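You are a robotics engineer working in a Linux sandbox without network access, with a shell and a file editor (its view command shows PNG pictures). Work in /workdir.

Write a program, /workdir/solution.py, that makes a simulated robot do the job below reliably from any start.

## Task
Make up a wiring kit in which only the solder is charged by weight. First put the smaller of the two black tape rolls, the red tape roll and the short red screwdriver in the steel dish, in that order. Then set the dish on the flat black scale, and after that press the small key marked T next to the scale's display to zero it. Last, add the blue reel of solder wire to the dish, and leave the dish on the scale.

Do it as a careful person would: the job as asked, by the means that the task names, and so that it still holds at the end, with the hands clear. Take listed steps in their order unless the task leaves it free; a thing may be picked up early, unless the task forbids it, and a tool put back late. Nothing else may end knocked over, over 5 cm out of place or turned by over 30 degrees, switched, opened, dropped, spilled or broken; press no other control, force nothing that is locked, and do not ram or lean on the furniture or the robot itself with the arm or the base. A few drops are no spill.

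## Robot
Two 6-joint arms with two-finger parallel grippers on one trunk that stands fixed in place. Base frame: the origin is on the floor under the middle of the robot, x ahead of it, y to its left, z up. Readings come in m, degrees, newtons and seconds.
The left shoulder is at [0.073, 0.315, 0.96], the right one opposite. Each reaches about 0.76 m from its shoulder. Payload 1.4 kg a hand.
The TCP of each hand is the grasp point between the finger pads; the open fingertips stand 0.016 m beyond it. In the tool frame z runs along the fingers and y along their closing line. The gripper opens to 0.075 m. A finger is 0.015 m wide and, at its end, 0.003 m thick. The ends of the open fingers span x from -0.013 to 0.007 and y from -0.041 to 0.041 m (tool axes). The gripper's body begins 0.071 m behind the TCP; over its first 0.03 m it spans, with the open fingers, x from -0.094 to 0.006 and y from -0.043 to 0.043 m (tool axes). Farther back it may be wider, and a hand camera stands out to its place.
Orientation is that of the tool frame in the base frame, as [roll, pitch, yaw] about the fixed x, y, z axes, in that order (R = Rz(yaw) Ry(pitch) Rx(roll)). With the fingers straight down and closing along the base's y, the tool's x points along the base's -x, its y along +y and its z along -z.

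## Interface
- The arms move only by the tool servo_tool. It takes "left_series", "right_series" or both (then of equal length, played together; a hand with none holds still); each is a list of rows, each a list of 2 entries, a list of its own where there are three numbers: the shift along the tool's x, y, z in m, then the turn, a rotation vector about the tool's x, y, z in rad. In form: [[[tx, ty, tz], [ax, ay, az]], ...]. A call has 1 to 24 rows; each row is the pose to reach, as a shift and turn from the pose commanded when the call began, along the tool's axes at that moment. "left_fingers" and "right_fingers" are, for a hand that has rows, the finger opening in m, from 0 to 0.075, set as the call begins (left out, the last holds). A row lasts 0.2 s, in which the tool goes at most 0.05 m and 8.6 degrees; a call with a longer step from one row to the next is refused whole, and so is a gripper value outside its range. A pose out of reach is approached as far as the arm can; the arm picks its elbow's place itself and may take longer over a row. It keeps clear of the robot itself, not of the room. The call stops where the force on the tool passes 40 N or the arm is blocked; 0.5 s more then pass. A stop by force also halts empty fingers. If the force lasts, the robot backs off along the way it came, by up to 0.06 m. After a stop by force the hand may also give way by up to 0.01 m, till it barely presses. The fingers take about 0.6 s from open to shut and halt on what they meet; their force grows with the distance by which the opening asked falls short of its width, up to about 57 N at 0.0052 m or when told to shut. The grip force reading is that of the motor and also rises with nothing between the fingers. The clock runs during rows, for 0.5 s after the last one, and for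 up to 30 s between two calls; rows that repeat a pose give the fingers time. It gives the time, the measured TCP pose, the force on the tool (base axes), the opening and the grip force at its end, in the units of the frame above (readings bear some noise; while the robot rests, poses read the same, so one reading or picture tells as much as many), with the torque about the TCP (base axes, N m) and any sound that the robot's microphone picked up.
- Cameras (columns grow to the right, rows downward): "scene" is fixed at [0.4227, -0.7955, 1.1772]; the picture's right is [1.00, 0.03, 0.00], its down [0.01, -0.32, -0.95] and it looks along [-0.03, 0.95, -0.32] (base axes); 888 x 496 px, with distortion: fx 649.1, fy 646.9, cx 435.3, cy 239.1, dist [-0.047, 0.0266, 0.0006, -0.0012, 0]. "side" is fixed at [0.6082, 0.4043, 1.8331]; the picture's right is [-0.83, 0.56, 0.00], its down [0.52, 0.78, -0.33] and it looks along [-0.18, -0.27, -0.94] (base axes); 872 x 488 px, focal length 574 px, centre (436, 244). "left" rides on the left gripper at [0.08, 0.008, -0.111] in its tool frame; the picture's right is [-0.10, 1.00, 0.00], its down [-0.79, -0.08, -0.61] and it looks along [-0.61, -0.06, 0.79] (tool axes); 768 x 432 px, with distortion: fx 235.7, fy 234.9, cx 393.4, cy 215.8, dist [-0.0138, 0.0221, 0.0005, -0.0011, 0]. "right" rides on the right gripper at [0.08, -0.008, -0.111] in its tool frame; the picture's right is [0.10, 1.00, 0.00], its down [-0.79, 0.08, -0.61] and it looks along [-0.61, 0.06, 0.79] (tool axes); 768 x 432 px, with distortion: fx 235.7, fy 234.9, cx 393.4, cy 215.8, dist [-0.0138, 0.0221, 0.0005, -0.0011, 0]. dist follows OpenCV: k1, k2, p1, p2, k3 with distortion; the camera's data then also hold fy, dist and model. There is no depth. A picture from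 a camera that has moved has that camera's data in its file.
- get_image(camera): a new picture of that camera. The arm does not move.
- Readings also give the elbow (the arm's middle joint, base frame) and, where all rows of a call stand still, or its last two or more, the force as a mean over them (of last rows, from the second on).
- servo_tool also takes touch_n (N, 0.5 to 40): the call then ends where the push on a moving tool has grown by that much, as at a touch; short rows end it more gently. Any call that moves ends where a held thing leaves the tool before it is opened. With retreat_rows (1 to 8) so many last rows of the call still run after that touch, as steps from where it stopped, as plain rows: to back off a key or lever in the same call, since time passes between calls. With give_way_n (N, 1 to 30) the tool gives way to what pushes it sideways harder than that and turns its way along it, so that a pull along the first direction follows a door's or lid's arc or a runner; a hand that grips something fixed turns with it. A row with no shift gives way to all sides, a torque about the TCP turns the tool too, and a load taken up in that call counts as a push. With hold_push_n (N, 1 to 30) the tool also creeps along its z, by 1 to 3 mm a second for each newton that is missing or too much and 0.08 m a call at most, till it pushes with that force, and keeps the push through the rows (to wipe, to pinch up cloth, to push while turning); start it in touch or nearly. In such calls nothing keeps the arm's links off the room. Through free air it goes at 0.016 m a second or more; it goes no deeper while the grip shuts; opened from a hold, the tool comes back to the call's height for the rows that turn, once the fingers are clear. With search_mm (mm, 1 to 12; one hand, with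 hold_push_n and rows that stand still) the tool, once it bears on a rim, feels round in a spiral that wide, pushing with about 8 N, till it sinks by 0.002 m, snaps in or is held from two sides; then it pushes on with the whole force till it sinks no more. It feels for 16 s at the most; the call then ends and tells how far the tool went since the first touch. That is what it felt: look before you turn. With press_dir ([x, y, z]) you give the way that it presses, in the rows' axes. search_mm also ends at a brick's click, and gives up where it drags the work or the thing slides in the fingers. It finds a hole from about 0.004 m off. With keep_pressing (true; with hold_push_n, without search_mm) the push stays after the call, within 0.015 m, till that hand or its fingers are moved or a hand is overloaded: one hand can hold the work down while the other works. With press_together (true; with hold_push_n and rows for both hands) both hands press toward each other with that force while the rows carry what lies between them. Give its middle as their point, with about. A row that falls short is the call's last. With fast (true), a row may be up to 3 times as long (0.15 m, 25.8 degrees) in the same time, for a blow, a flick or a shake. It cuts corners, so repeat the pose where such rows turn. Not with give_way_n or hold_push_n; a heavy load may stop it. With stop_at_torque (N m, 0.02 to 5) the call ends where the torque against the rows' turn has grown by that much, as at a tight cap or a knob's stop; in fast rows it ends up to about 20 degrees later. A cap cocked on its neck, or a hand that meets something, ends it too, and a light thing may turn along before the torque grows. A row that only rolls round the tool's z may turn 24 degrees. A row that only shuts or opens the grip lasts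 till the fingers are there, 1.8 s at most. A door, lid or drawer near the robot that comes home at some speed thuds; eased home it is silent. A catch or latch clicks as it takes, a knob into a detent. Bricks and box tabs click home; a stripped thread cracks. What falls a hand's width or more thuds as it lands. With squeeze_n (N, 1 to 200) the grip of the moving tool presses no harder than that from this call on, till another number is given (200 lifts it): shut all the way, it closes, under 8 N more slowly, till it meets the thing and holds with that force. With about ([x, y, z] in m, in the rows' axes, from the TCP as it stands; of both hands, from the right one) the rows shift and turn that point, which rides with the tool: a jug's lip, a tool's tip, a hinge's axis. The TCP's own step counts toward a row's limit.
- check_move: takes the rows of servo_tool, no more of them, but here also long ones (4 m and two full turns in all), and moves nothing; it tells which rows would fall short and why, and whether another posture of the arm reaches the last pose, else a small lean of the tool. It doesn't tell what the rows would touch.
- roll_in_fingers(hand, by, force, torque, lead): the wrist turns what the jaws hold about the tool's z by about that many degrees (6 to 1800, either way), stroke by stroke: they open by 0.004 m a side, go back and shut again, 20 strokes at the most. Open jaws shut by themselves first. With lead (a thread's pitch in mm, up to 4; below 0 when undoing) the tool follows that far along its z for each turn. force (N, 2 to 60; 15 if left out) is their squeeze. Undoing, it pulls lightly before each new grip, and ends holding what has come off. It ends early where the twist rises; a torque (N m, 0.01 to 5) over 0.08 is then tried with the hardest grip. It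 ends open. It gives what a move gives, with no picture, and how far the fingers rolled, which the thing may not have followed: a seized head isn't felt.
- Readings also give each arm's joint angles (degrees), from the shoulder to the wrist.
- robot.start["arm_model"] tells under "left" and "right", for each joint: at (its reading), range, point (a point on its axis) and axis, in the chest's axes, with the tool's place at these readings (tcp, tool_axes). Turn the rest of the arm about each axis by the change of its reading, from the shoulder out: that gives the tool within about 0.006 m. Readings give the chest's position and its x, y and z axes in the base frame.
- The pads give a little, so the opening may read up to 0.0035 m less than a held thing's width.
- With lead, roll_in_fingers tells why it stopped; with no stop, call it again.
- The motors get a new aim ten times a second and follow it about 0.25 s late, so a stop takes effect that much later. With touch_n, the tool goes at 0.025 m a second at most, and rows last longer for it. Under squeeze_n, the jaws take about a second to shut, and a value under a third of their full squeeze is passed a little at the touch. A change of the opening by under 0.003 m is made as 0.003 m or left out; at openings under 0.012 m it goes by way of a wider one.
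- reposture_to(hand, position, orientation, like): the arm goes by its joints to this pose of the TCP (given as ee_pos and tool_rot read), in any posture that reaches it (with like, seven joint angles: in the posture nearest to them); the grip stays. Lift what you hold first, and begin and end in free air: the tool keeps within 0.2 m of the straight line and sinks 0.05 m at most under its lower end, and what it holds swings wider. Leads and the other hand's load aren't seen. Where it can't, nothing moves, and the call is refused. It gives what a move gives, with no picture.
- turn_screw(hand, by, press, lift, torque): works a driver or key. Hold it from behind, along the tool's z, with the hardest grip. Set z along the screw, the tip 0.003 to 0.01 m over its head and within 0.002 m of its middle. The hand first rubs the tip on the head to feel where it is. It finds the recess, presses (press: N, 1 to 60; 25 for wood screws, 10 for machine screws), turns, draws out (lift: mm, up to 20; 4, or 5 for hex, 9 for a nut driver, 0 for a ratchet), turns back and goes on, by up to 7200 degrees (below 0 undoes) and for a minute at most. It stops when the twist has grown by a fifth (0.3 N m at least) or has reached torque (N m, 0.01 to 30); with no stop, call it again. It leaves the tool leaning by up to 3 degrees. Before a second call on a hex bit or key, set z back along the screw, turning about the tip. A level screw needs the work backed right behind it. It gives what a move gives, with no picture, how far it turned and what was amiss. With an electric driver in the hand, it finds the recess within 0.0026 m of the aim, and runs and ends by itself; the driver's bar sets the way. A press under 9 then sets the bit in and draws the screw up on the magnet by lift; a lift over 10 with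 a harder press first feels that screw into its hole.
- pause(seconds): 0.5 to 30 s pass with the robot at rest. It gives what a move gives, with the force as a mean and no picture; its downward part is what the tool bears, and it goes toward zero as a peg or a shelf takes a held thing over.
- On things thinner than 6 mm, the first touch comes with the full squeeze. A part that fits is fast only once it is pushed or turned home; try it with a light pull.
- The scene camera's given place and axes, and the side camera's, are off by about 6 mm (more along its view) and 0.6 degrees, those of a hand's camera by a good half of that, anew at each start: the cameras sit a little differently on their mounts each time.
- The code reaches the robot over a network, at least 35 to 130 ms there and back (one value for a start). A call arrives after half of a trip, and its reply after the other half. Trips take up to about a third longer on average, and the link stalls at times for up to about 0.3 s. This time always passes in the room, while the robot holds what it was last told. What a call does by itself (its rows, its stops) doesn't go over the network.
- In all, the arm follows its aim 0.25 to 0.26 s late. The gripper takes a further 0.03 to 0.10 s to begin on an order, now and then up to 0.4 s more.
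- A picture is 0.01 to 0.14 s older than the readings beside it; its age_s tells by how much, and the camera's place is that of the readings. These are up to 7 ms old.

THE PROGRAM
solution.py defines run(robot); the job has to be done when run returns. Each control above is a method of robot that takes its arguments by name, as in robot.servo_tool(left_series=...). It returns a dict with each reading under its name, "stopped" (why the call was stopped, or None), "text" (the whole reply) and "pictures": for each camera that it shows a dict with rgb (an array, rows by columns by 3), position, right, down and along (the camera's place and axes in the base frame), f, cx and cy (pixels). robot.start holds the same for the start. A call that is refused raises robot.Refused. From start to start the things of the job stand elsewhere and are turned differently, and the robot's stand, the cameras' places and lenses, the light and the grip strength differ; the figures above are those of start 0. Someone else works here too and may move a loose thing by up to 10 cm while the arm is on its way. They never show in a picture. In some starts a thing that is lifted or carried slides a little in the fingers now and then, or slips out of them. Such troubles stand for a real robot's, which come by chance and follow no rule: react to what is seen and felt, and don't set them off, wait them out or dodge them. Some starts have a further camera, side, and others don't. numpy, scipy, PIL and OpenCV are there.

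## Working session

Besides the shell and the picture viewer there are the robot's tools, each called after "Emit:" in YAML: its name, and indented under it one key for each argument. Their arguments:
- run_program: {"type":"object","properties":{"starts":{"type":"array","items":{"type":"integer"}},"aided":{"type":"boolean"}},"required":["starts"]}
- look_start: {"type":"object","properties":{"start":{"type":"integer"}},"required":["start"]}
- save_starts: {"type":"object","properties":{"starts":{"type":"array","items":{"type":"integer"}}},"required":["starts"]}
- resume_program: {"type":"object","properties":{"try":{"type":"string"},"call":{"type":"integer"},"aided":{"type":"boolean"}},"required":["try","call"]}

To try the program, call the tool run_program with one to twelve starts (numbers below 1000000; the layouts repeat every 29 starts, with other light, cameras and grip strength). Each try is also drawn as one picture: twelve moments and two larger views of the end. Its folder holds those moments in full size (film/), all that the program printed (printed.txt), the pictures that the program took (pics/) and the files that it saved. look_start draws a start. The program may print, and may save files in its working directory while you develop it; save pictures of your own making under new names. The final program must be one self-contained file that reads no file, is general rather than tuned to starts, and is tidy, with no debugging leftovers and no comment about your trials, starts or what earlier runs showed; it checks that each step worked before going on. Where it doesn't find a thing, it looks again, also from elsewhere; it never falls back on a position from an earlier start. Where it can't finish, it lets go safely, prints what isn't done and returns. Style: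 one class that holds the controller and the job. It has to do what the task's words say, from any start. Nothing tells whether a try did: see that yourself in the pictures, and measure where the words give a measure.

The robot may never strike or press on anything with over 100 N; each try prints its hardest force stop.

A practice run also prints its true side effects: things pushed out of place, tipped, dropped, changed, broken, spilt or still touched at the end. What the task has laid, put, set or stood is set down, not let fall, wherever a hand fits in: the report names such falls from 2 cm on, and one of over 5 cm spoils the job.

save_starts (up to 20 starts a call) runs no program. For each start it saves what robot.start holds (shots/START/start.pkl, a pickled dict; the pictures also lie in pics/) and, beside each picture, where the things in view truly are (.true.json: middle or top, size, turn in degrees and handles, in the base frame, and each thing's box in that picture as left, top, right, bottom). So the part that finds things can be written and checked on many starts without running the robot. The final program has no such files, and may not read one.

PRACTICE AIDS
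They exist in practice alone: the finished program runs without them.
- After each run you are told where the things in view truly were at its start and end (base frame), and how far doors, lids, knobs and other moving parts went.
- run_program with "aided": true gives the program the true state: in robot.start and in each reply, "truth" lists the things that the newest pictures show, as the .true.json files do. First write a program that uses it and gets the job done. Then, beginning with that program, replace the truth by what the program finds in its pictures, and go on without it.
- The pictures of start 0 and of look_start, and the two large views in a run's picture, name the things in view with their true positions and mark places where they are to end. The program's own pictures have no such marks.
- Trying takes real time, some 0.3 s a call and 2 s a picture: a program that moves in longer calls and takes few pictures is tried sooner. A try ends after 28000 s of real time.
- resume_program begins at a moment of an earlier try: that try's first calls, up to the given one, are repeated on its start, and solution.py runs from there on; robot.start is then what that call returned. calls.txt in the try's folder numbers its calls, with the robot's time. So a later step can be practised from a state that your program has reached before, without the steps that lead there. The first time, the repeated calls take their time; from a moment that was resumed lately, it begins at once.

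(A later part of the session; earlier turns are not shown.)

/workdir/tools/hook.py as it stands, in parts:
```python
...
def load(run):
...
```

```bash
cd /workdir; cat src/f_motion.py; cat tools/hook.py tools/dev.py; cat exp/e1.py
```

```text
class WiringKit:
    """The controller and the job."""

    def __init__(self, robot):
        self.robot, self.reply = robot, robot.start
        chest = make_pose(np.transpose(self.reply["chest axes"]), self.reply["chest position"])
        self.arms = {}
        for hand in SIDES:
            arm = self.arms[hand] = read_arm(self.reply["arm_model"][hand], chest)
            arm.command = self.reading(hand)
            arm.mount = np.linalg.inv(arm.command) @ camera_pose(self.reply["pictures"][hand])
            arm.errors, arm.residual = np.zeros(18), np.zeros(6)
        self.bench = NOMINAL_BENCH

    # ---------------------------------------------------------------- motion

    def reading(self, hand):
        rotation = Rotation.from_euler("xyz", self.reply[hand + "_tool_rot"], degrees=True)
        return make_pose(rotation.as_matrix(), self.reply[hand + "_ee_pos"])

    def angles(self, hand):
        return np.radians(self.reply[hand + "_joint angles"])[JOINTS]

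    def gap(self, hand):
        return self.reply[hand + "_finger_gap"]

    def tool(self, hand):
        """Where the tool truly is."""
        arm = self.arms[hand]
        return nudged(true_tool(arm, self.angles(hand), self.reading(hand), arm.errors), arm.residual)

    def reading_for(self, hand, poses):
        """What the tool reads when it truly is at these poses."""
        arm = self.arms[hand]
        poses = nudged(poses, -arm.residual)
        angles = inverse(arm, poses)[0]
        read = forward(arm, angles - joint_errors(arm, angles, arm.errors))[0]
        return read @ np.linalg.inv(forward(arm, angles)[0]) @ poses

    def servo(self, hand, commands, speed, **options):
        """Lead the commanded pose through these poses, easing in and out. False if the arm was stopped."""
        arm = self.arms[hand]
        corners = np.concatenate([[arm.command], commands])
        legs = difference(corners[1:], corners[:-1])
        marks = np.r_[0, np.cumsum(np.maximum(norm(legs[:, :3], axis=1), 0.35 * norm(legs[:, 3:], axis=1)) + 1e-9)]
        count = int(1.25 * marks[-1] / (0.2 * speed)) + 1
        time = np.arange(1, count + 1) / count
        place = np.interp(marks[-1] * (time - 0.25 * np.sin(2 * np.pi * time) / (2 * np.pi)), marks, range(len(marks)))
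        leg = np.minimum(place.astype(int), len(legs) - 1)
        rows = nudged(corners[leg], legs[leg] * (place - leg)[:, None])
        for batch in np.array_split(rows, -(-count // 24)):
            steps = difference(batch, arm.command).reshape(-1, 2, 3) @ arm.command[:3, :3]
            self.reply = self.robot.servo_tool(**{hand + "_series": steps.tolist()}, **options)
            if self.reply["stopped"] or "out of reach" in self.reply["text"]:
                arm.command = self.reading(hand)
                return False
            arm.command = batch[-1]
        return True

    def move(self, hand, *poses, speed=0.15, **options):
        """Move the true tool along straight lines through the poses."""
        corners = [self.tool(hand), *poses]
        path = [blend(start, end, share) for start, end in zip(corners, poses) for share in (1 / 3, 2 / 3, 1)]
        return self.servo(hand, self.reading_for(hand, np.array(path)), speed, **options)

    def arc(self, hand, start, end):
        """Poses on the way from start to end when all joints turn evenly, which never leads out of reach."""
        first, last = inverse(self.arms[hand], np.array([start, end]))[0]
        return forward(self.arms[hand], np.linspace(first, last, 13)[1:])[0]

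    def swing(self, hand, place):
        """Go to one of the fixed places above the clutter."""
        path = self.arc(hand, self.tool(hand), tool_pose(place[:3], *place[3:]))
        return self.servo(hand, self.reading_for(hand, path), 0.18)

    def park(self, hand):
        self.swing(hand, PARKED[hand])

    # ----------------------------------------------------------- calibration

    def picture(self, hand):
        """A picture from the hand's camera, with its pose as far as it is known."""
        arm = self.arms[hand]
        shot = self.robot.get_image(camera=hand)["pictures"][hand]
        lens = np.array([[shot["f"], 0, shot["cx"]], [0, shot.get("fy", shot["f"]), shot["cy"]], [0, 0, 1]])
        view = Record(hand=hand, rgb=np.asarray(shot["rgb"], np.uint8), lens=lens, mount=arm.mount,
                      dist=np.array(shot.get("dist", [0] * 5), float), angles=self.angles(hand),
                      reading=camera_pose(shot) @ np.linalg.inv(arm.mount))
        view.pose = true_camera(arm, view, arm.errors)
        view.clear = clear_part(view, nudged(arm.mount, arm.errors[12:]), self.gap(hand))
        return view

    def survey(self):
        """Picture the bench from both hands."""
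        views = []
        self.park("right")
        for hand, arm in self.arms.items():
            for place in SURVEY[hand]:
                self.swing(hand, place)
                views.append(self.picture(hand))
            self.park(hand)
            arm.tips = find_fingertips([view for view in views if view.hand == hand])
        return views

    def model_misfit(self, views, errors):
        """How badly these arm errors explain the cameras' poses and the fingertips, in units of the spreads."""
        misfits, extras = [], []
        for (hand, arm), own in zip(self.arms.items(), errors.reshape(2, -1)):
            mine = [view for view in views if view.hand == hand]
            stack = Record(mount=arm.mount, angles=np.array([view.angles for view in mine]),
                           reading=np.array([view.reading for view in mine]))
            misfits.append(difference(np.array([view.pose for view in mine]), true_camera(arm, stack, own)) / POSE_SPREAD)
            extras += [own / ERROR_SPREAD, ray_misfit(nudged(arm.mount, own[12:]), arm.tips, FINGERTIPS)[0] / 1.5]
        return np.concatenate([part.ravel() for part in misfits + extras])

    def calibrate(self, views):
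        """Fit the cameras' poses, the landmarks that they share and the errors of both arms together."""
        features = [find_features(view, self.bench) for view in views]
        picture, landmark = link_features(features)
        used = landmark >= 0
        picture, landmark = picture[used], landmark[used]
        rays, places, looks = (np.concatenate([getattr(found, key) for found in features])[used]
                               for key in ("rays", "places", "looks"))
        count, size = landmark.max() + 1, 6 * len(views)
        points, errors = np.zeros((count, 3)), np.zeros(36)
        points[landmark] = places
        for turn in range(36):
            poses = np.array([view.pose for view in views])
            misfit, by_camera, by_point = ray_misfit(poses[picture], rays, points[landmark])
            weight = (1 + (norm(misfit, axis=1) / max(1.4, 40 * 0.8 ** turn)) ** 2)[:, None, None] ** -0.5
            by_camera, by_point, weighted = by_camera * weight, by_point * weight, (misfit * weight[:, 0]).ravel()
            firmness = np.tile((10 + 1e5 * 0.6 ** turn) * np.eye(3), (count, 1, 1))
            np.add.at(firmness, landmark, np.swapaxes(by_point, 1, 2) @ by_point)
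            give = block_matrix(np.linalg.inv(firmness), np.arange(count), count)
            by_camera = block_matrix(by_camera, picture, len(views) + 6)
            by_point = block_matrix(by_point, landmark, count)
            coupling, pull = by_camera.T @ by_point, by_point.T @ weighted
            model, by_error = slopes(lambda trial: self.model_misfit(views, trial), errors)
            by_model = np.c_[np.eye(len(model), size) / np.tile(POSE_SPREAD, len(views)), by_error]
            normal = (by_camera.T @ by_camera - coupling @ give @ coupling.T).toarray() + by_model.T @ by_model
            step = -np.linalg.solve(normal, by_camera.T @ weighted - coupling @ (give @ pull) + by_model.T @ model)
            points -= (give @ (pull + coupling.T @ step)).reshape(-1, 3)
            errors += step[size:]
            for view, pose in zip(views, nudged(poses, step[:size].reshape(-1, 6))):
                view.pose = pose
        for arm, own in zip(self.arms.values(), errors.reshape(2, -1)):
            arm.errors = own
        for view in views:
            view.clear = clear_part(view, nudged(view.mount, self.arms[view.hand].errors[12:]), OPEN)
        fits = norm(misfit, axis=1) < 2.5
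        fits &= np.bincount(landmark[fits], minlength=count)[landmark] >= 3
        self.landmarks = Record(points=points[landmark[fits]], looks=looks[fits])

    def look(self, hand):
        """A picture whose pose is fixed by the landmarks in it; this also corrects the arm's model here."""
        arm, view = self.arms[hand], self.picture(hand)
        expected = view.pose
        found, marks = find_features(view, self.bench), self.landmarks
        towards = unit(marks.points - expected[:3, 3]) @ expected[:3, :3]
        likeness = (found.looks @ marks.looks.T) * (found.rays @ towards.T > np.cos(0.06))
        alike = likeness.max(1) > 0.9
        rays, points = found.rays[alike], marks.points[likeness.argmax(1)[alike]]
        for turn in range(15):
            misfit, by_camera, _ = ray_misfit(view.pose, rays, points)
            weight = 0.5 / (1 + (norm(misfit, axis=1) / max(2.5, 20 * 0.75 ** turn)) ** 2)[:, None, None]
            rows = np.r_[(by_camera * weight).reshape(-1, 6), np.diag(0.5 / POSE_SPREAD)]
            misfits = np.r_[(misfit * weight[:, 0]).ravel(), difference(view.pose, expected) * 0.5 / POSE_SPREAD]
            view.pose = nudged(view.pose, -np.linalg.lstsq(rows, misfits, rcond=None)[0])
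        to_tool = np.linalg.inv(nudged(arm.mount, arm.errors[12:]))
        arm.residual = difference(view.pose @ to_tool, expected @ to_tool)
        view.support = int((norm(misfit, axis=1) < 3).sum())
        return view

# development only: records every call of the robot
import pickle, time, numpy as np
class Recorder:
    def __init__(s,robot):
        s._r=robot; s.Refused=robot.Refused; s.start=robot.start; s.log=[('start',{},robot.start)]; s.truth={}
        s._see(robot.start); s.out=open('log.txt','w'); s.t0=time.time()
    def _see(s,r):
        for t in r.get('truth') or []:
            n=t['name']
            if n=='insulating tape': n='black tape' if t['size'][0]<0.05 else 'red tape'
            s.truth[n]=dict(t,call=len(s.log)-1)
    def note(s,*a): print(f'[{len(s.log)-1} {time.time()-s.t0:.0f}s]',*a,file=s.out,flush=True)
    def __getattr__(s,name):
        f=getattr(s._r,name)
        def g(**k):
            r=f(**k); s.log.append((name,k,r)); s._see(r); return r
        return g
    def save(s):
        L=[]
        for n,k,r in s.log:
            r=dict(r); r['pictures']={c:{a:b for a,b in p.items() if a!='rgb'} for c,p in (r.get('pictures') or {}).items()}; L.append((n,k,r))
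        pickle.dump(L,open('log.pkl','wb'))
def load(run):
    import cv2
    L=pickle.load(open(run+'/log.pkl','rb'))
    import glob
    F={c:sorted(glob.glob(f'{run}/pics/*_{c}.png'),key=lambda f:int(f.split('/')[-1].split('_')[0])) for c in ('left','right','side','scene')}
    for i,(n,k,r) in enumerate(L):
        for c,p in r['pictures'].items():
            if F[c]: p['rgb']=cv2.imread(F[c].pop(0))[...,::-1].copy()
    return L
class Replay:
    class Refused(Exception): pass
    class End(BaseException): pass
    def __init__(s,run,stop=None):
        s.L=load(run); s.start=s.L[0][2]; s.i=0; s.stop=stop or len(s.L)-1; s.truth={}; s.log=[0]; s._see(s.start)
    _see=Recorder._see
    def note(s,*a): print(f'[{s.i}]',*a)
    def __getattr__(s,name):
        if name.startswith('_'): raise AttributeError(name)
        def g(**k):
            if s.i>=s.stop: raise Replay.End
            s.i+=1; s.log.append(0); n,_,r=s.L[s.i]; assert n==name,(s.i,n,name); s._see(r); return r
        return g
import sys, time, pickle, glob, os; sys.path[:0]=['/workdir','/workdir/tools']
import core; from core import *
from hook import *; from mont import mont
np.set_printoptions(linewidth=200,suppress=True,precision=1)
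def surveyed(run):
    R=Replay(run); k=WiringKit(R); return R,k,k.survey()
class Dry:
    """kinematic stand-in: checks row limits and reach"""
    class Refused(Exception): pass
    def __init__(s,start):
        s.start=start; s.r=dict(start); s.k=WiringKit(s); s.cmd={h:s.k.reading(h) for h in SIDES}; s.path=[]
    def servo_tool(s,**k):
        s.r=dict(s.r,stopped=None,text='')
        for h in SIDES:
            if h+'_series' not in k: continue
            rows=np.array(k[h+'_series']); assert 1<=len(rows)<=24
            P=s.cmd[h]@make_pose(Rotation.from_rotvec(rows[:,1]).as_matrix(),rows[:,0]); A=np.concatenate([[s.cmd[h]],P]); d=difference(A[1:],A[:-1])
            assert norm(d[:,:3],axis=1).max()<0.05 and np.degrees(norm(d[:,3:],axis=1).max())<8.6,(norm(d[:,:3],axis=1).max(),np.degrees(norm(d[:,3:],axis=1).max()))
            q,m=inverse(s.k.arms[h],P)
            if m.min()<0: print('OUT OF REACH',h,m.min(),P[m.argmin(),:3,3])
            s.cmd[h]=P[-1]; s.path+=[(h,p) for p in P]
            s.r[h+'_ee_pos']=P[-1,:3,3]; s.r[h+'_tool_rot']=Rotation.from_matrix(P[-1,:3,:3]).as_euler('xyz',degrees=True); s.r[h+'_joint angles']=np.insert(np.degrees(q[-1]),2,0)
        return s.r
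def calibrated(run,fresh=False):
    f=run+'/cal.pkl'; R=Replay(run); k=WiringKit(R); V=k.survey()
    if os.path.exists(f) and not fresh:
        poses,errs,k.landmarks=pickle.load(open(f,'rb'))
        for h in errs: k.arms[h].errors=errs[h]
        for v,p in zip(V,poses): v.pose=p; v.clear=clear_part(v,nudged(v.mount,errs[v.hand][12:]),OPEN)
    else:
        k.calibrate(V); pickle.dump(([v.pose for v in V],{h:a.errors for h,a in k.arms.items()},k.landmarks),open(f,'wb'))
    return R,k,V
def later(R,k):
    """remaining looks of a run"""
    out=[]
    while R.i<R.stop:
        n,kw,r=R.L[R.i+1]
        if n=='get_image':
            v=k.look(kw['camera']); v.call=R.i; v.truth=dict(R.truth); out.append(v)
        else: k.reply=getattr(R,n)()
    return out
def bgr(v): return v.rgb[...,::-1].copy()
def up(im): return np.ascontiguousarray(np.swapaxes(im,0,1)[::-1,::-1])
TN={'black tape':'black tape','red tape':'red tape','screwdriver':'short screwdriver','reel':'solder reel','dish':'steel parts dish','scale':'kitchen scale'}
def trueplace(name,tr):
    t=tr[TN[name]]; c=np.array(t['centre']); y=t.get('yaw',0)
    if name=='scale': return np.r_[c+[0,0,0.009]-0.0857*direction(y+90.),y]
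    if name=='screwdriver': return np.r_[c-0.028*direction(y+107.)+[0,0,0.0035],y+107]
    if name=='reel': return np.r_[c+[0,0,0.005]-0.0045*direction(float(y)),0]
    return np.r_[c+[0,0,t['size'][2]/2],0]
def run(robot):
    R=Recorder(robot)
    try:
        k=WiringKit(R); views=k.survey(); R.note('survey')
        k.calibrate(views); R.note('calibrated',len(k.landmarks.points))
        T=R.truth
        def hover(h,name,back,up,dh,lean):
            c=np.array(T[name]['centre']); az=bearing(c-k.arms[h].points[0])+dh
            for l in range(lean,60,3):
                P=tool_pose(c+UP*up-back*direction(az),az,l)
                if inverse(k.arms[h],P)[1]>8: break
            k.servo(h,k.reading_for(h,k.arc(h,k.tool(h),P)),0.15); v=k.look(h); R.note(name,l,v.support,(k.arms[h].residual*[1e3,1e3,1e3,57,57,57]).round(1))
        k.swing('left',SURVEY['left'][3]); hover('left','steel parts dish',-0.03,0.16,0,0)
        hover('left','black tape',0.03,0.10,0,15)
        hover('left','black tape',0.02,0.055,0,20)
        hover('left','black tape',0.0,0.11,-25,15)
        hover('left','short screwdriver',0.08,0.13,-15,25)
        hover('left','short screwdriver',0.06,0.10,-10,35)
        hover('left','steel parts dish',-0.03,0.17,30,0)
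        k.park('left')
        k.swing('right',SURVEY['right'][2]); hover('right','kitchen scale',0.04,0.19,20,0)
        hover('right','solder reel',0.0,0.14,0,0)
        hover('right','solder reel',0.02,0.07,-10,5)
        hover('right','kitchen scale tare button',0.07,0.21,15,10)
        hover('right','solder reel',0.03,0.15,20,0)
    finally: R.save()
```

View /workdir/start0/pics/000_side.png

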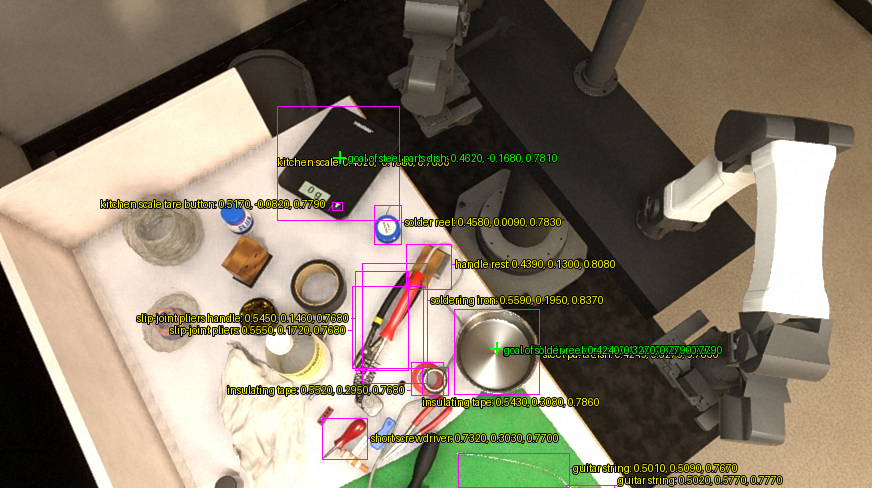

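View /workdir/start0/pics/000_scene.png

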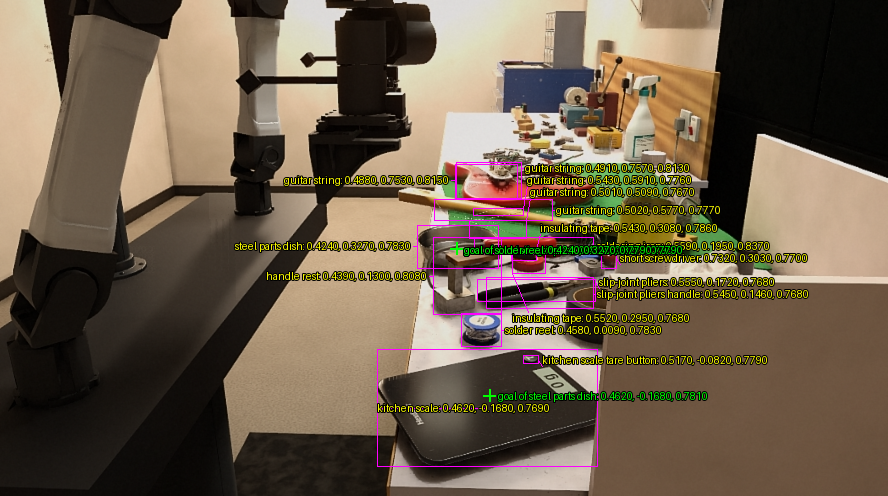

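```bash
cd /workdir; cat /tmp/t6.py; cat /tmp/t9.py; cat tools/mont.py; ls runs/009_start1 runs/009_start1/pics | head -80; ls shots | head -40
```

```text
import sys; sys.path[:0]=['/workdir/tools','/tmp']
from dev import *; from t3 import balance; from t5 import show
def clutter(v):
    t=v.tone; mx=t.max(2); mn=t.min(2)
    pale=np.clip((mn-0.4)/0.2,0,1)*np.clip((mn/(mx+1e-3)-0.6)/0.15,0,1)
    small=cv2.resize(v.rgb,None,fx=0.25,fy=0.25,interpolation=cv2.INTER_AREA)
    broad=cv2.resize(cv2.medianBlur(small,27),v.rgb.shape[1::-1])/v.white
    odd=np.clip((np.abs(np.sqrt(t)-np.sqrt(broad)).max(2)-0.1)/0.1,0,1)
    sure=np.maximum(pale,(1-odd)*np.where(broad.max(2)>0.4,1,0.35))
    sure=cv2.dilate(cv2.erode(np.float32(sure),np.ones((5,5))),np.ones((3,3)))
    return np.float32(0.2*(1-sure)-1.0*sure)*v.clear
def hull(V,low=(0.24,-0.5),high=(0.86,0.56),step=0.004):
    g=plane_grid(low,high,step,0.76); Z=np.arange(0.0,0.15,0.005); P=(g+Z[:,None,None,None]*UP).astype(np.float32); P2=P.reshape(-1,P.shape[2],3)
    out=[]
    for v in V:
        balance(v); out.append(sample(clutter(v),project(v,P2)).reshape(P.shape[:3]))
    return Z,out
if __name__=='__main__':
  ims=[]
  for run in sys.argv[1:]:
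    V,T,tr=pickle.load(open(run+'/views.pkl','rb')); t=time.time(); Z,o=hull(V+T); print(time.time()-t)
    ims+=[show(Z,sum(o[:len(V)])>0.7),show(Z,sum(o)>0.7)]
  mont(ims,2,'view/a.png')
import sys; sys.path[:0]=['/workdir/tools','/tmp']
from dev import *
for run in sys.argv[1:]:
    V,T,tr=pickle.load(open(run+'/views.pkl','rb')); print(run)
    for v in V: add_channels(v,0.76)
    for n,th in THINGS.items():
        t=time.time(); H=0.76+th.height+np.array([0,0.016] if n=='black tape' else [0])
        F=search(th,V,*WORKSPACE,H); tp=trueplace(n,tr); p,s=F[0]
        e=(p-tp)*[1e3,1e3,1e3,1]; e[3]=wrapped(e[3]); oth=[(round(float(q[1]),2),q[0][:3].round(2).tolist()) for q in F[1:] if norm(q[0][:3]-p[:3])>0.01 or abs(wrapped(q[0][3]-p[3]))>30]
        print(f'  {n:12s} {time.time()-t:.0f}s s={s:.2f}',e,[round(float(likeness([c],p[None],V)[0]),2) for c in th.cues],oth[:1])
import sys, cv2, numpy as np
def mont(files, cols, out, scale=1.0, labels=None):
    ims=[cv2.imread(f) if isinstance(f,str) else f for f in files]
    ims=[cv2.resize(i,None,fx=scale,fy=scale,interpolation=cv2.INTER_AREA if scale<1 else cv2.INTER_CUBIC) for i in ims]
    h=max(i.shape[0] for i in ims); w=max(i.shape[1] for i in ims)
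    rows=(len(ims)+cols-1)//cols
    M=np.zeros((rows*h,cols*w,3),np.uint8)
    for k,i in enumerate(ims):
        if i.ndim==2: i=cv2.cvtColor(i,cv2.COLOR_GRAY2BGR)
        r,c=divmod(k,cols); M[r*h:r*h+i.shape[0],c*w:c*w+i.shape[1]]=i
        lab=labels[k] if labels else (files[k][-28:] if isinstance(files[k],str) else str(k))
        cv2.putText(M,str(lab),(c*w+3,r*h+14),0,0.45,(0,255,255),1)
    cv2.imwrite(out,M)
if __name__=='__main__':
    mont(sys.argv[4:],int(sys.argv[2]),sys.argv[1],float(sys.argv[3]))
runs/009_start1:
cal.pkl
calls.txt
film
film.png
log.pkl
log.txt
pics
printed.txt
solution.py
views.pkl
vol.pkl

runs/009_start1/pics:
000_left.json
000_left.png
000_right.json
000_right.png
000_scene.json
000_scene.png
000_side.json
000_side.png
004_left.json
004_left.png
006_left.json
006_left.png
009_left.json
009_left.png
011_left.json
011_left.png
014_left.json
014_left.png
018_left.json
018_left.png
020_left.json
020_left.png
023_left.json
023_left.png
025_left.json
025_left.png
028_left.json
028_left.png
033_right.json
033_right.png
036_right.json
036_right.png
038_right.json
038_right.png
041_right.json
041_right.png
043_right.json
043_right.png
047_right.json
047_right.png
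050_right.json
050_right.png
052_right.json
052_right.png
055_right.json
055_right.png
062_left.json
062_left.png
064_left.json
064_left.png
066_left.json
066_left.png
069_left.json
069_left.png
071_left.json
071_left.png
073_left.json
073_left.png
076_left.json
076_left.png
081_right.json
081_right.png
083_right.json
083_right.png
085_right.json
085_right.png
0
1
10
11
12
13
14
15
16
17
18
19
2
20
21
22
23
24
25
26
27
28
3
4
5
6
7
8
9
```

```bash
cd /workdir; python3 tools/mont.py view/a.png 2 1.0 runs/009_start1/pics/{062,064,066,071,073,076}_left.png
```

```text
(no output)
```

View /workdir/view/a.png

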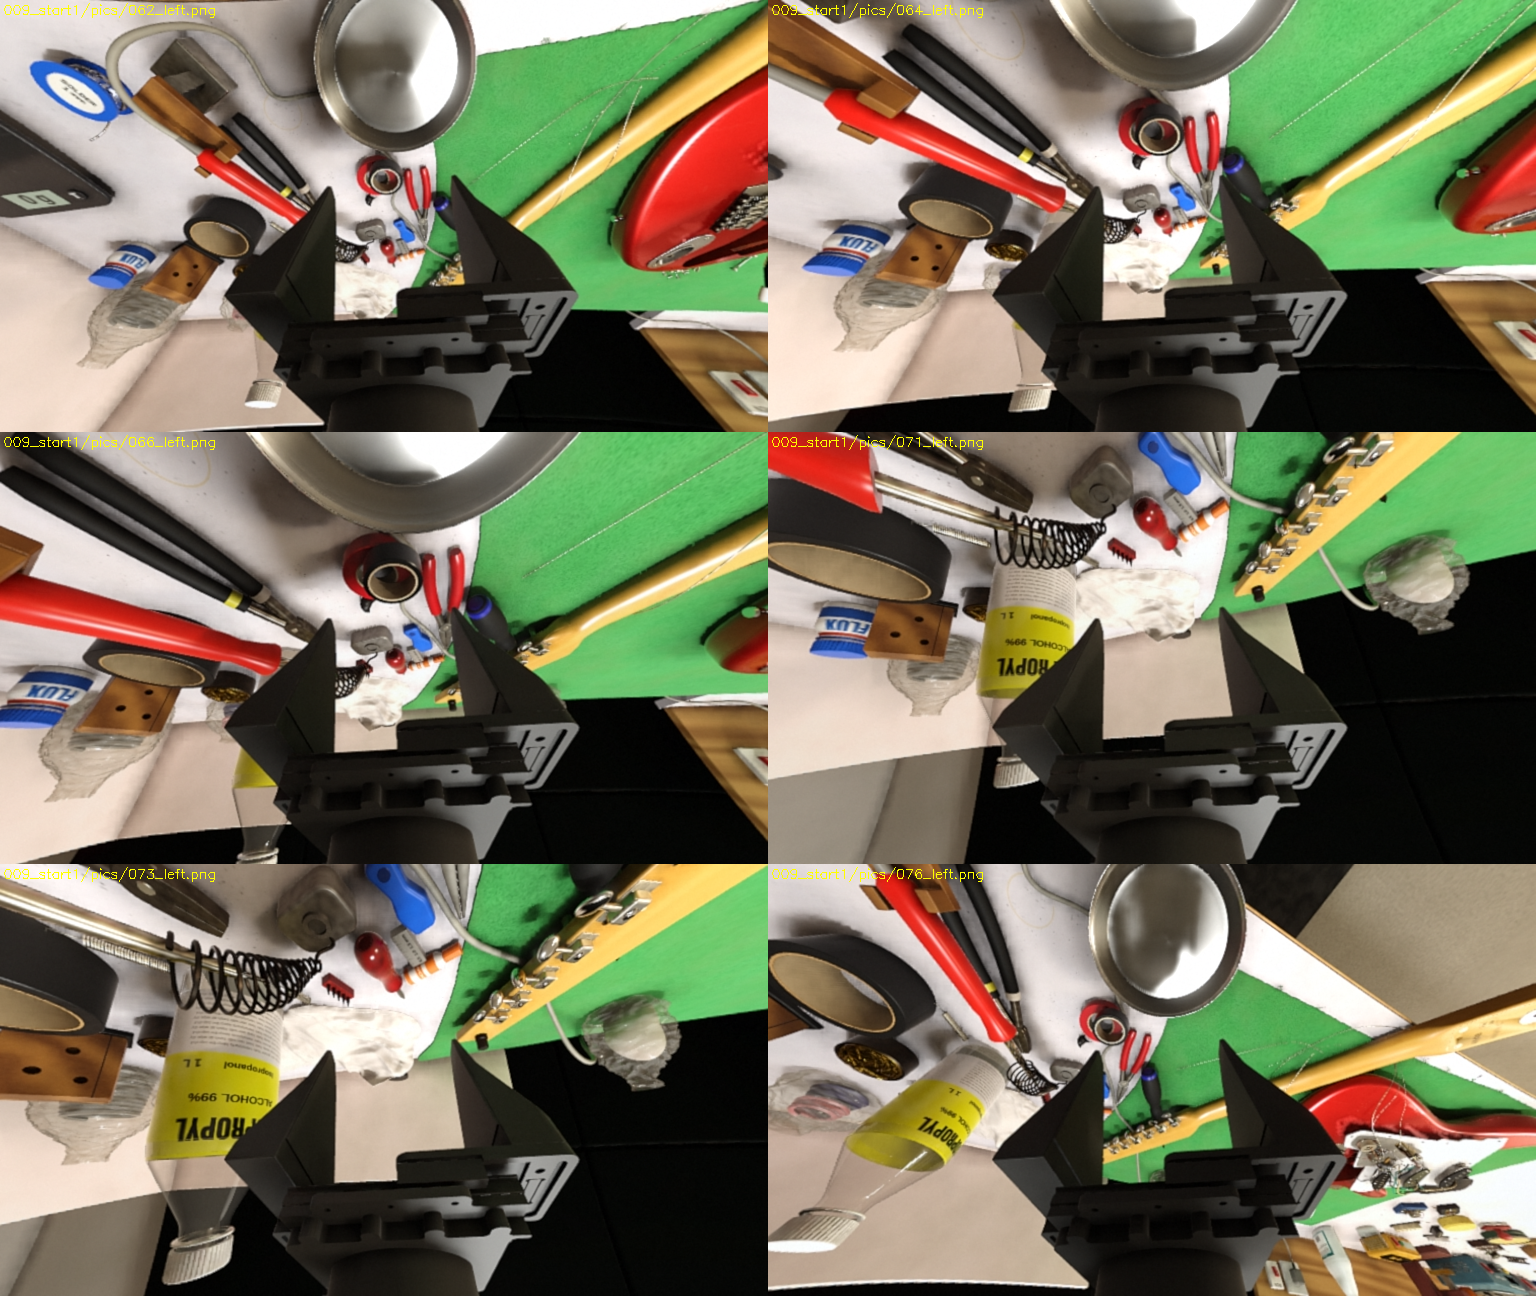

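```bash
cd /workdir; cat > /tmp/a1.py <<'E'
import json,glob,numpy as np
for s in range(29):
    T={}
    for f in glob.glob(f'shots/{s}/pics/*.true.json')+glob.glob(f'shots/{s}/*.true.json'):
        d=json.load(open(f)); d=d if isinstance(d,list) else d.get('things',d)
        for t in d: T[t['name']]=t
    o=np.array(T['steel parts dish']['centre'])[:2]-[0.424,0.327]
    g=lambda n:(np.array(T[n]['centre'])[:2]-o).round(3) if n in T else None
    print(s,o.round(2),'scale',g('kitchen scale'),T['kitchen scale'].get('yaw'),'key',g('kitchen scale tare button'),'reel',g('solder reel'),T.get('solder reel',{}).get('yaw'))
E
python3 /tmp/a1.py
cat > /tmp/a2.py <<'E'
import numpy as np
from scipy.optimize import minimize
H=np.array([(-0.013,0.0105),(-0.006,0.013),(0.002,0.0135),(0.010,0.012),(0.018,0.0095),(0.028,0.0075),(0.038,0.0085)])*1000
H[0]=(-9,10)
def cl(x,shank):
    b,r,e,s=x[0:2],x[2:4],x[4:6],x[6:8]; c=[]
    D=[(b,23),(r,28.5),(e,26)]
    for i,(p,a) in enumerate(D):
        c.append(62-np.hypot(*p)-a)
        for q,d in D[:i]: c.append(np.hypot(*(p-q))-a-d)
        for t,h in H: c.append(np.hypot(*(s+[t,0]-p))-a-h)
        if i==2 or shank:
            for t in (48,56,64,72): c.append(np.hypot(*(s+[t,0]-p))-a-3)
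    for t,h in H: c.append(65.5-np.hypot(*(s+[t,0]))-h)
    c.append(66-np.hypot(*(s+[72,0])))
    return np.array(c)
for shank in (1,0):
    R=[]
    for k in range(150):
        x=np.r_[np.random.uniform(-40,40,8),0]
        r=minimize(lambda x:-x[8],x,constraints={'type':'ineq','fun':lambda x:cl(x,shank)-x[8]},method='SLSQP')
        if r.success: R.append(r.x)
    R.sort(key=lambda x:-x[8]); last=None
    for x in R:
        if last is None or last-x[8]>0.2: print(shank,x.round(1)); last=x[8]
        if x[8]<R[0][8]-2: break
E
python3 /tmp/a2.py
```

```text
0 [0. 0.] scale [ 0.462 -0.168] 115.0 key [ 0.517 -0.082] reel [0.458 0.009] -106.0
1 [0. 0.] scale [ 0.476 -0.188] 97.0 key [ 0.554 -0.123] reel [0.434 0.008] 18.0
2 [-0.05 -0.05] scale [ 0.501 -0.154] 170.0 key [ 0.461 -0.06 ] reel [0.519 0.02 ] -169.0
3 [-0.05 -0.1 ] scale [ 0.462 -0.205] 126.0 key [ 0.5  -0.11] reel [0.41 0.02] 74.0
4 [ 0.   -0.05] scale [ 0.509 -0.138] 79.0 key [ 0.604 -0.101] reel [0.452 0.043] -168.0
5 [-0.05 -0.05] scale [ 0.491 -0.18 ] 12.0 key [ 0.563 -0.253] reel [0.524 0.006] -167.0
6 [0. 0.] scale [ 0.507 -0.204] -99.0 key [ 0.414 -0.246] reel [0.386 0.034] 91.0
7 [ 0.   -0.05] scale [ 0.466 -0.198] 71.0 key [ 0.565 -0.174] reel [0.526 0.005] 78.0
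8 [-0.05 -0.05] scale [ 0.457 -0.194] -94.0 key [ 0.367 -0.243] reel [0.504 0.014] -136.0
9 [ 0.  -0.1] scale [ 0.476 -0.138] 70.0 key [ 0.576 -0.116] reel [0.467 0.035] -74.0
10 [0. 0.] scale [ 0.485 -0.17 ] -102.0 key [ 0.39  -0.207] reel [0.51 0.  ] -171.0
11 [ 0.   -0.05] scale [ 0.523 -0.149] 6.0 key [ 0.586 -0.229] reel [0.429 0.038] -78.0
12 [ 0.   -0.05] scale [ 0.461 -0.15 ] -56.0 key [ 0.42  -0.243] reel [0.5  0.04] -102.0
13 [ 0.   -0.05] scale [ 0.464 -0.177] 24.0 key [ 0.55  -0.233] reel [0.433 0.026] 7.0
14 [ 0.   -0.05] scale [ 0.498 -0.142] 113.0 key [ 0.556 -0.058] reel [0.525 0.032] -86.0
15 [-0.05  0.  ] scale [ 0.501 -0.158] 76.0 key [ 0.598 -0.126] reel [0.465 0.007] 62.0
16 [0. 0.] scale [ 0.496 -0.192] 109.0 key [ 0.559 -0.112] reel [0.469 0.032] -19.0
17 [ 0.   -0.05] scale [ 0.467 -0.189] -68.0 key [ 0.408 -0.273] reel [0.396 0.033] -120.0
18 [ 0.  -0.1] scale [ 0.458 -0.209] -167.0 key [ 0.385 -0.137] reel [ 0.516 -0.004] 126.0
19 [0. 0.] scale [ 0.497 -0.173] -13.0 key [ 0.532 -0.269] reel [0.421 0.031] 155.0
20 [ 0.   -0.05] scale [ 0.476 -0.147] -100.0 key [ 0.382 -0.186] reel [0.457 0.012] -179.0
21 [ 0.   -0.05] scale [ 0.515 -0.177] 101.0 key [ 0.589 -0.107] reel [ 0.462 -0.009] -78.0
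22 [ 0.   -0.05] scale [ 0.476 -0.192] 87.0 key [ 0.565 -0.142] reel [ 0.481 -0.009] 102.0
23 [ 0.   -0.05] scale [ 0.49  -0.191] -24.0 key [ 0.504 -0.292] reel [0.403 0.005] 9.0
24 [ 0.   -0.05] scale [ 0.468 -0.169] 146.0 key [ 0.471 -0.067] reel [0.414 0.021] 5.0
25 [0. 0.] scale [ 0.486 -0.162] -16.0 key [ 0.516 -0.26 ] reel [0.487 0.021] -56.0
26 [ 0.   -0.05] scale [ 0.522 -0.145] -10.0 key [ 0.561 -0.239] reel [0.513 0.032] -56.0
27 [-0.05  0.  ] scale [ 0.473 -0.164] -65.0 key [ 0.419 -0.25 ] reel [0.478 0.033] -92.0
28 [-0.05  0.  ] scale [ 0.473 -0.198] 108.0 key [ 0.538 -0.119] reel [ 0.414 -0.004] 152.0
1 [  9.8 -35.8 -31.5  -1.9  32.7   9.6 -23.1  41.4   1.9]
1 [ 34.6  14.8 -32.1  -0.7  14.5 -31.4 -23.   42.1   1.4]
1 [-37.3  -6.2  -1.4  32.3  32.9 -11.5 -22.9 -42.4   1.2]
1 [ 10.5  37.7 -21.3 -26.   32.2 -16.5 -45.3  11.9  -0.1]
0 [  9.8  35.8 -31.5   1.9  32.7  -9.6 -23.1 -41.4   1.9]
0 [-10.3 -36.   31.7  -3.6 -11.   32.7 -44.8  -3.1   1.5]
0 [ 34.3  15.9   9.9 -30.8 -34.7   2.6 -23.   42.4   1.2]
0 [ 19.9 -33.  -21.8  24.8  32.3  14.9 -44.  -14.3   0.5]
0 [ 31.8  22.3  18.6 -27.7 -16.5  31.8 -46.3  -1.9   0.2]
0 [ 39.    0.5  -0.4  33.5  -0.6 -36.  -30.3  -2.5  -0. ]
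0 [ -5.2  39.7 -19.4 -28.6  32.8 -17.3 -35.2  10.4  -1.1]
```

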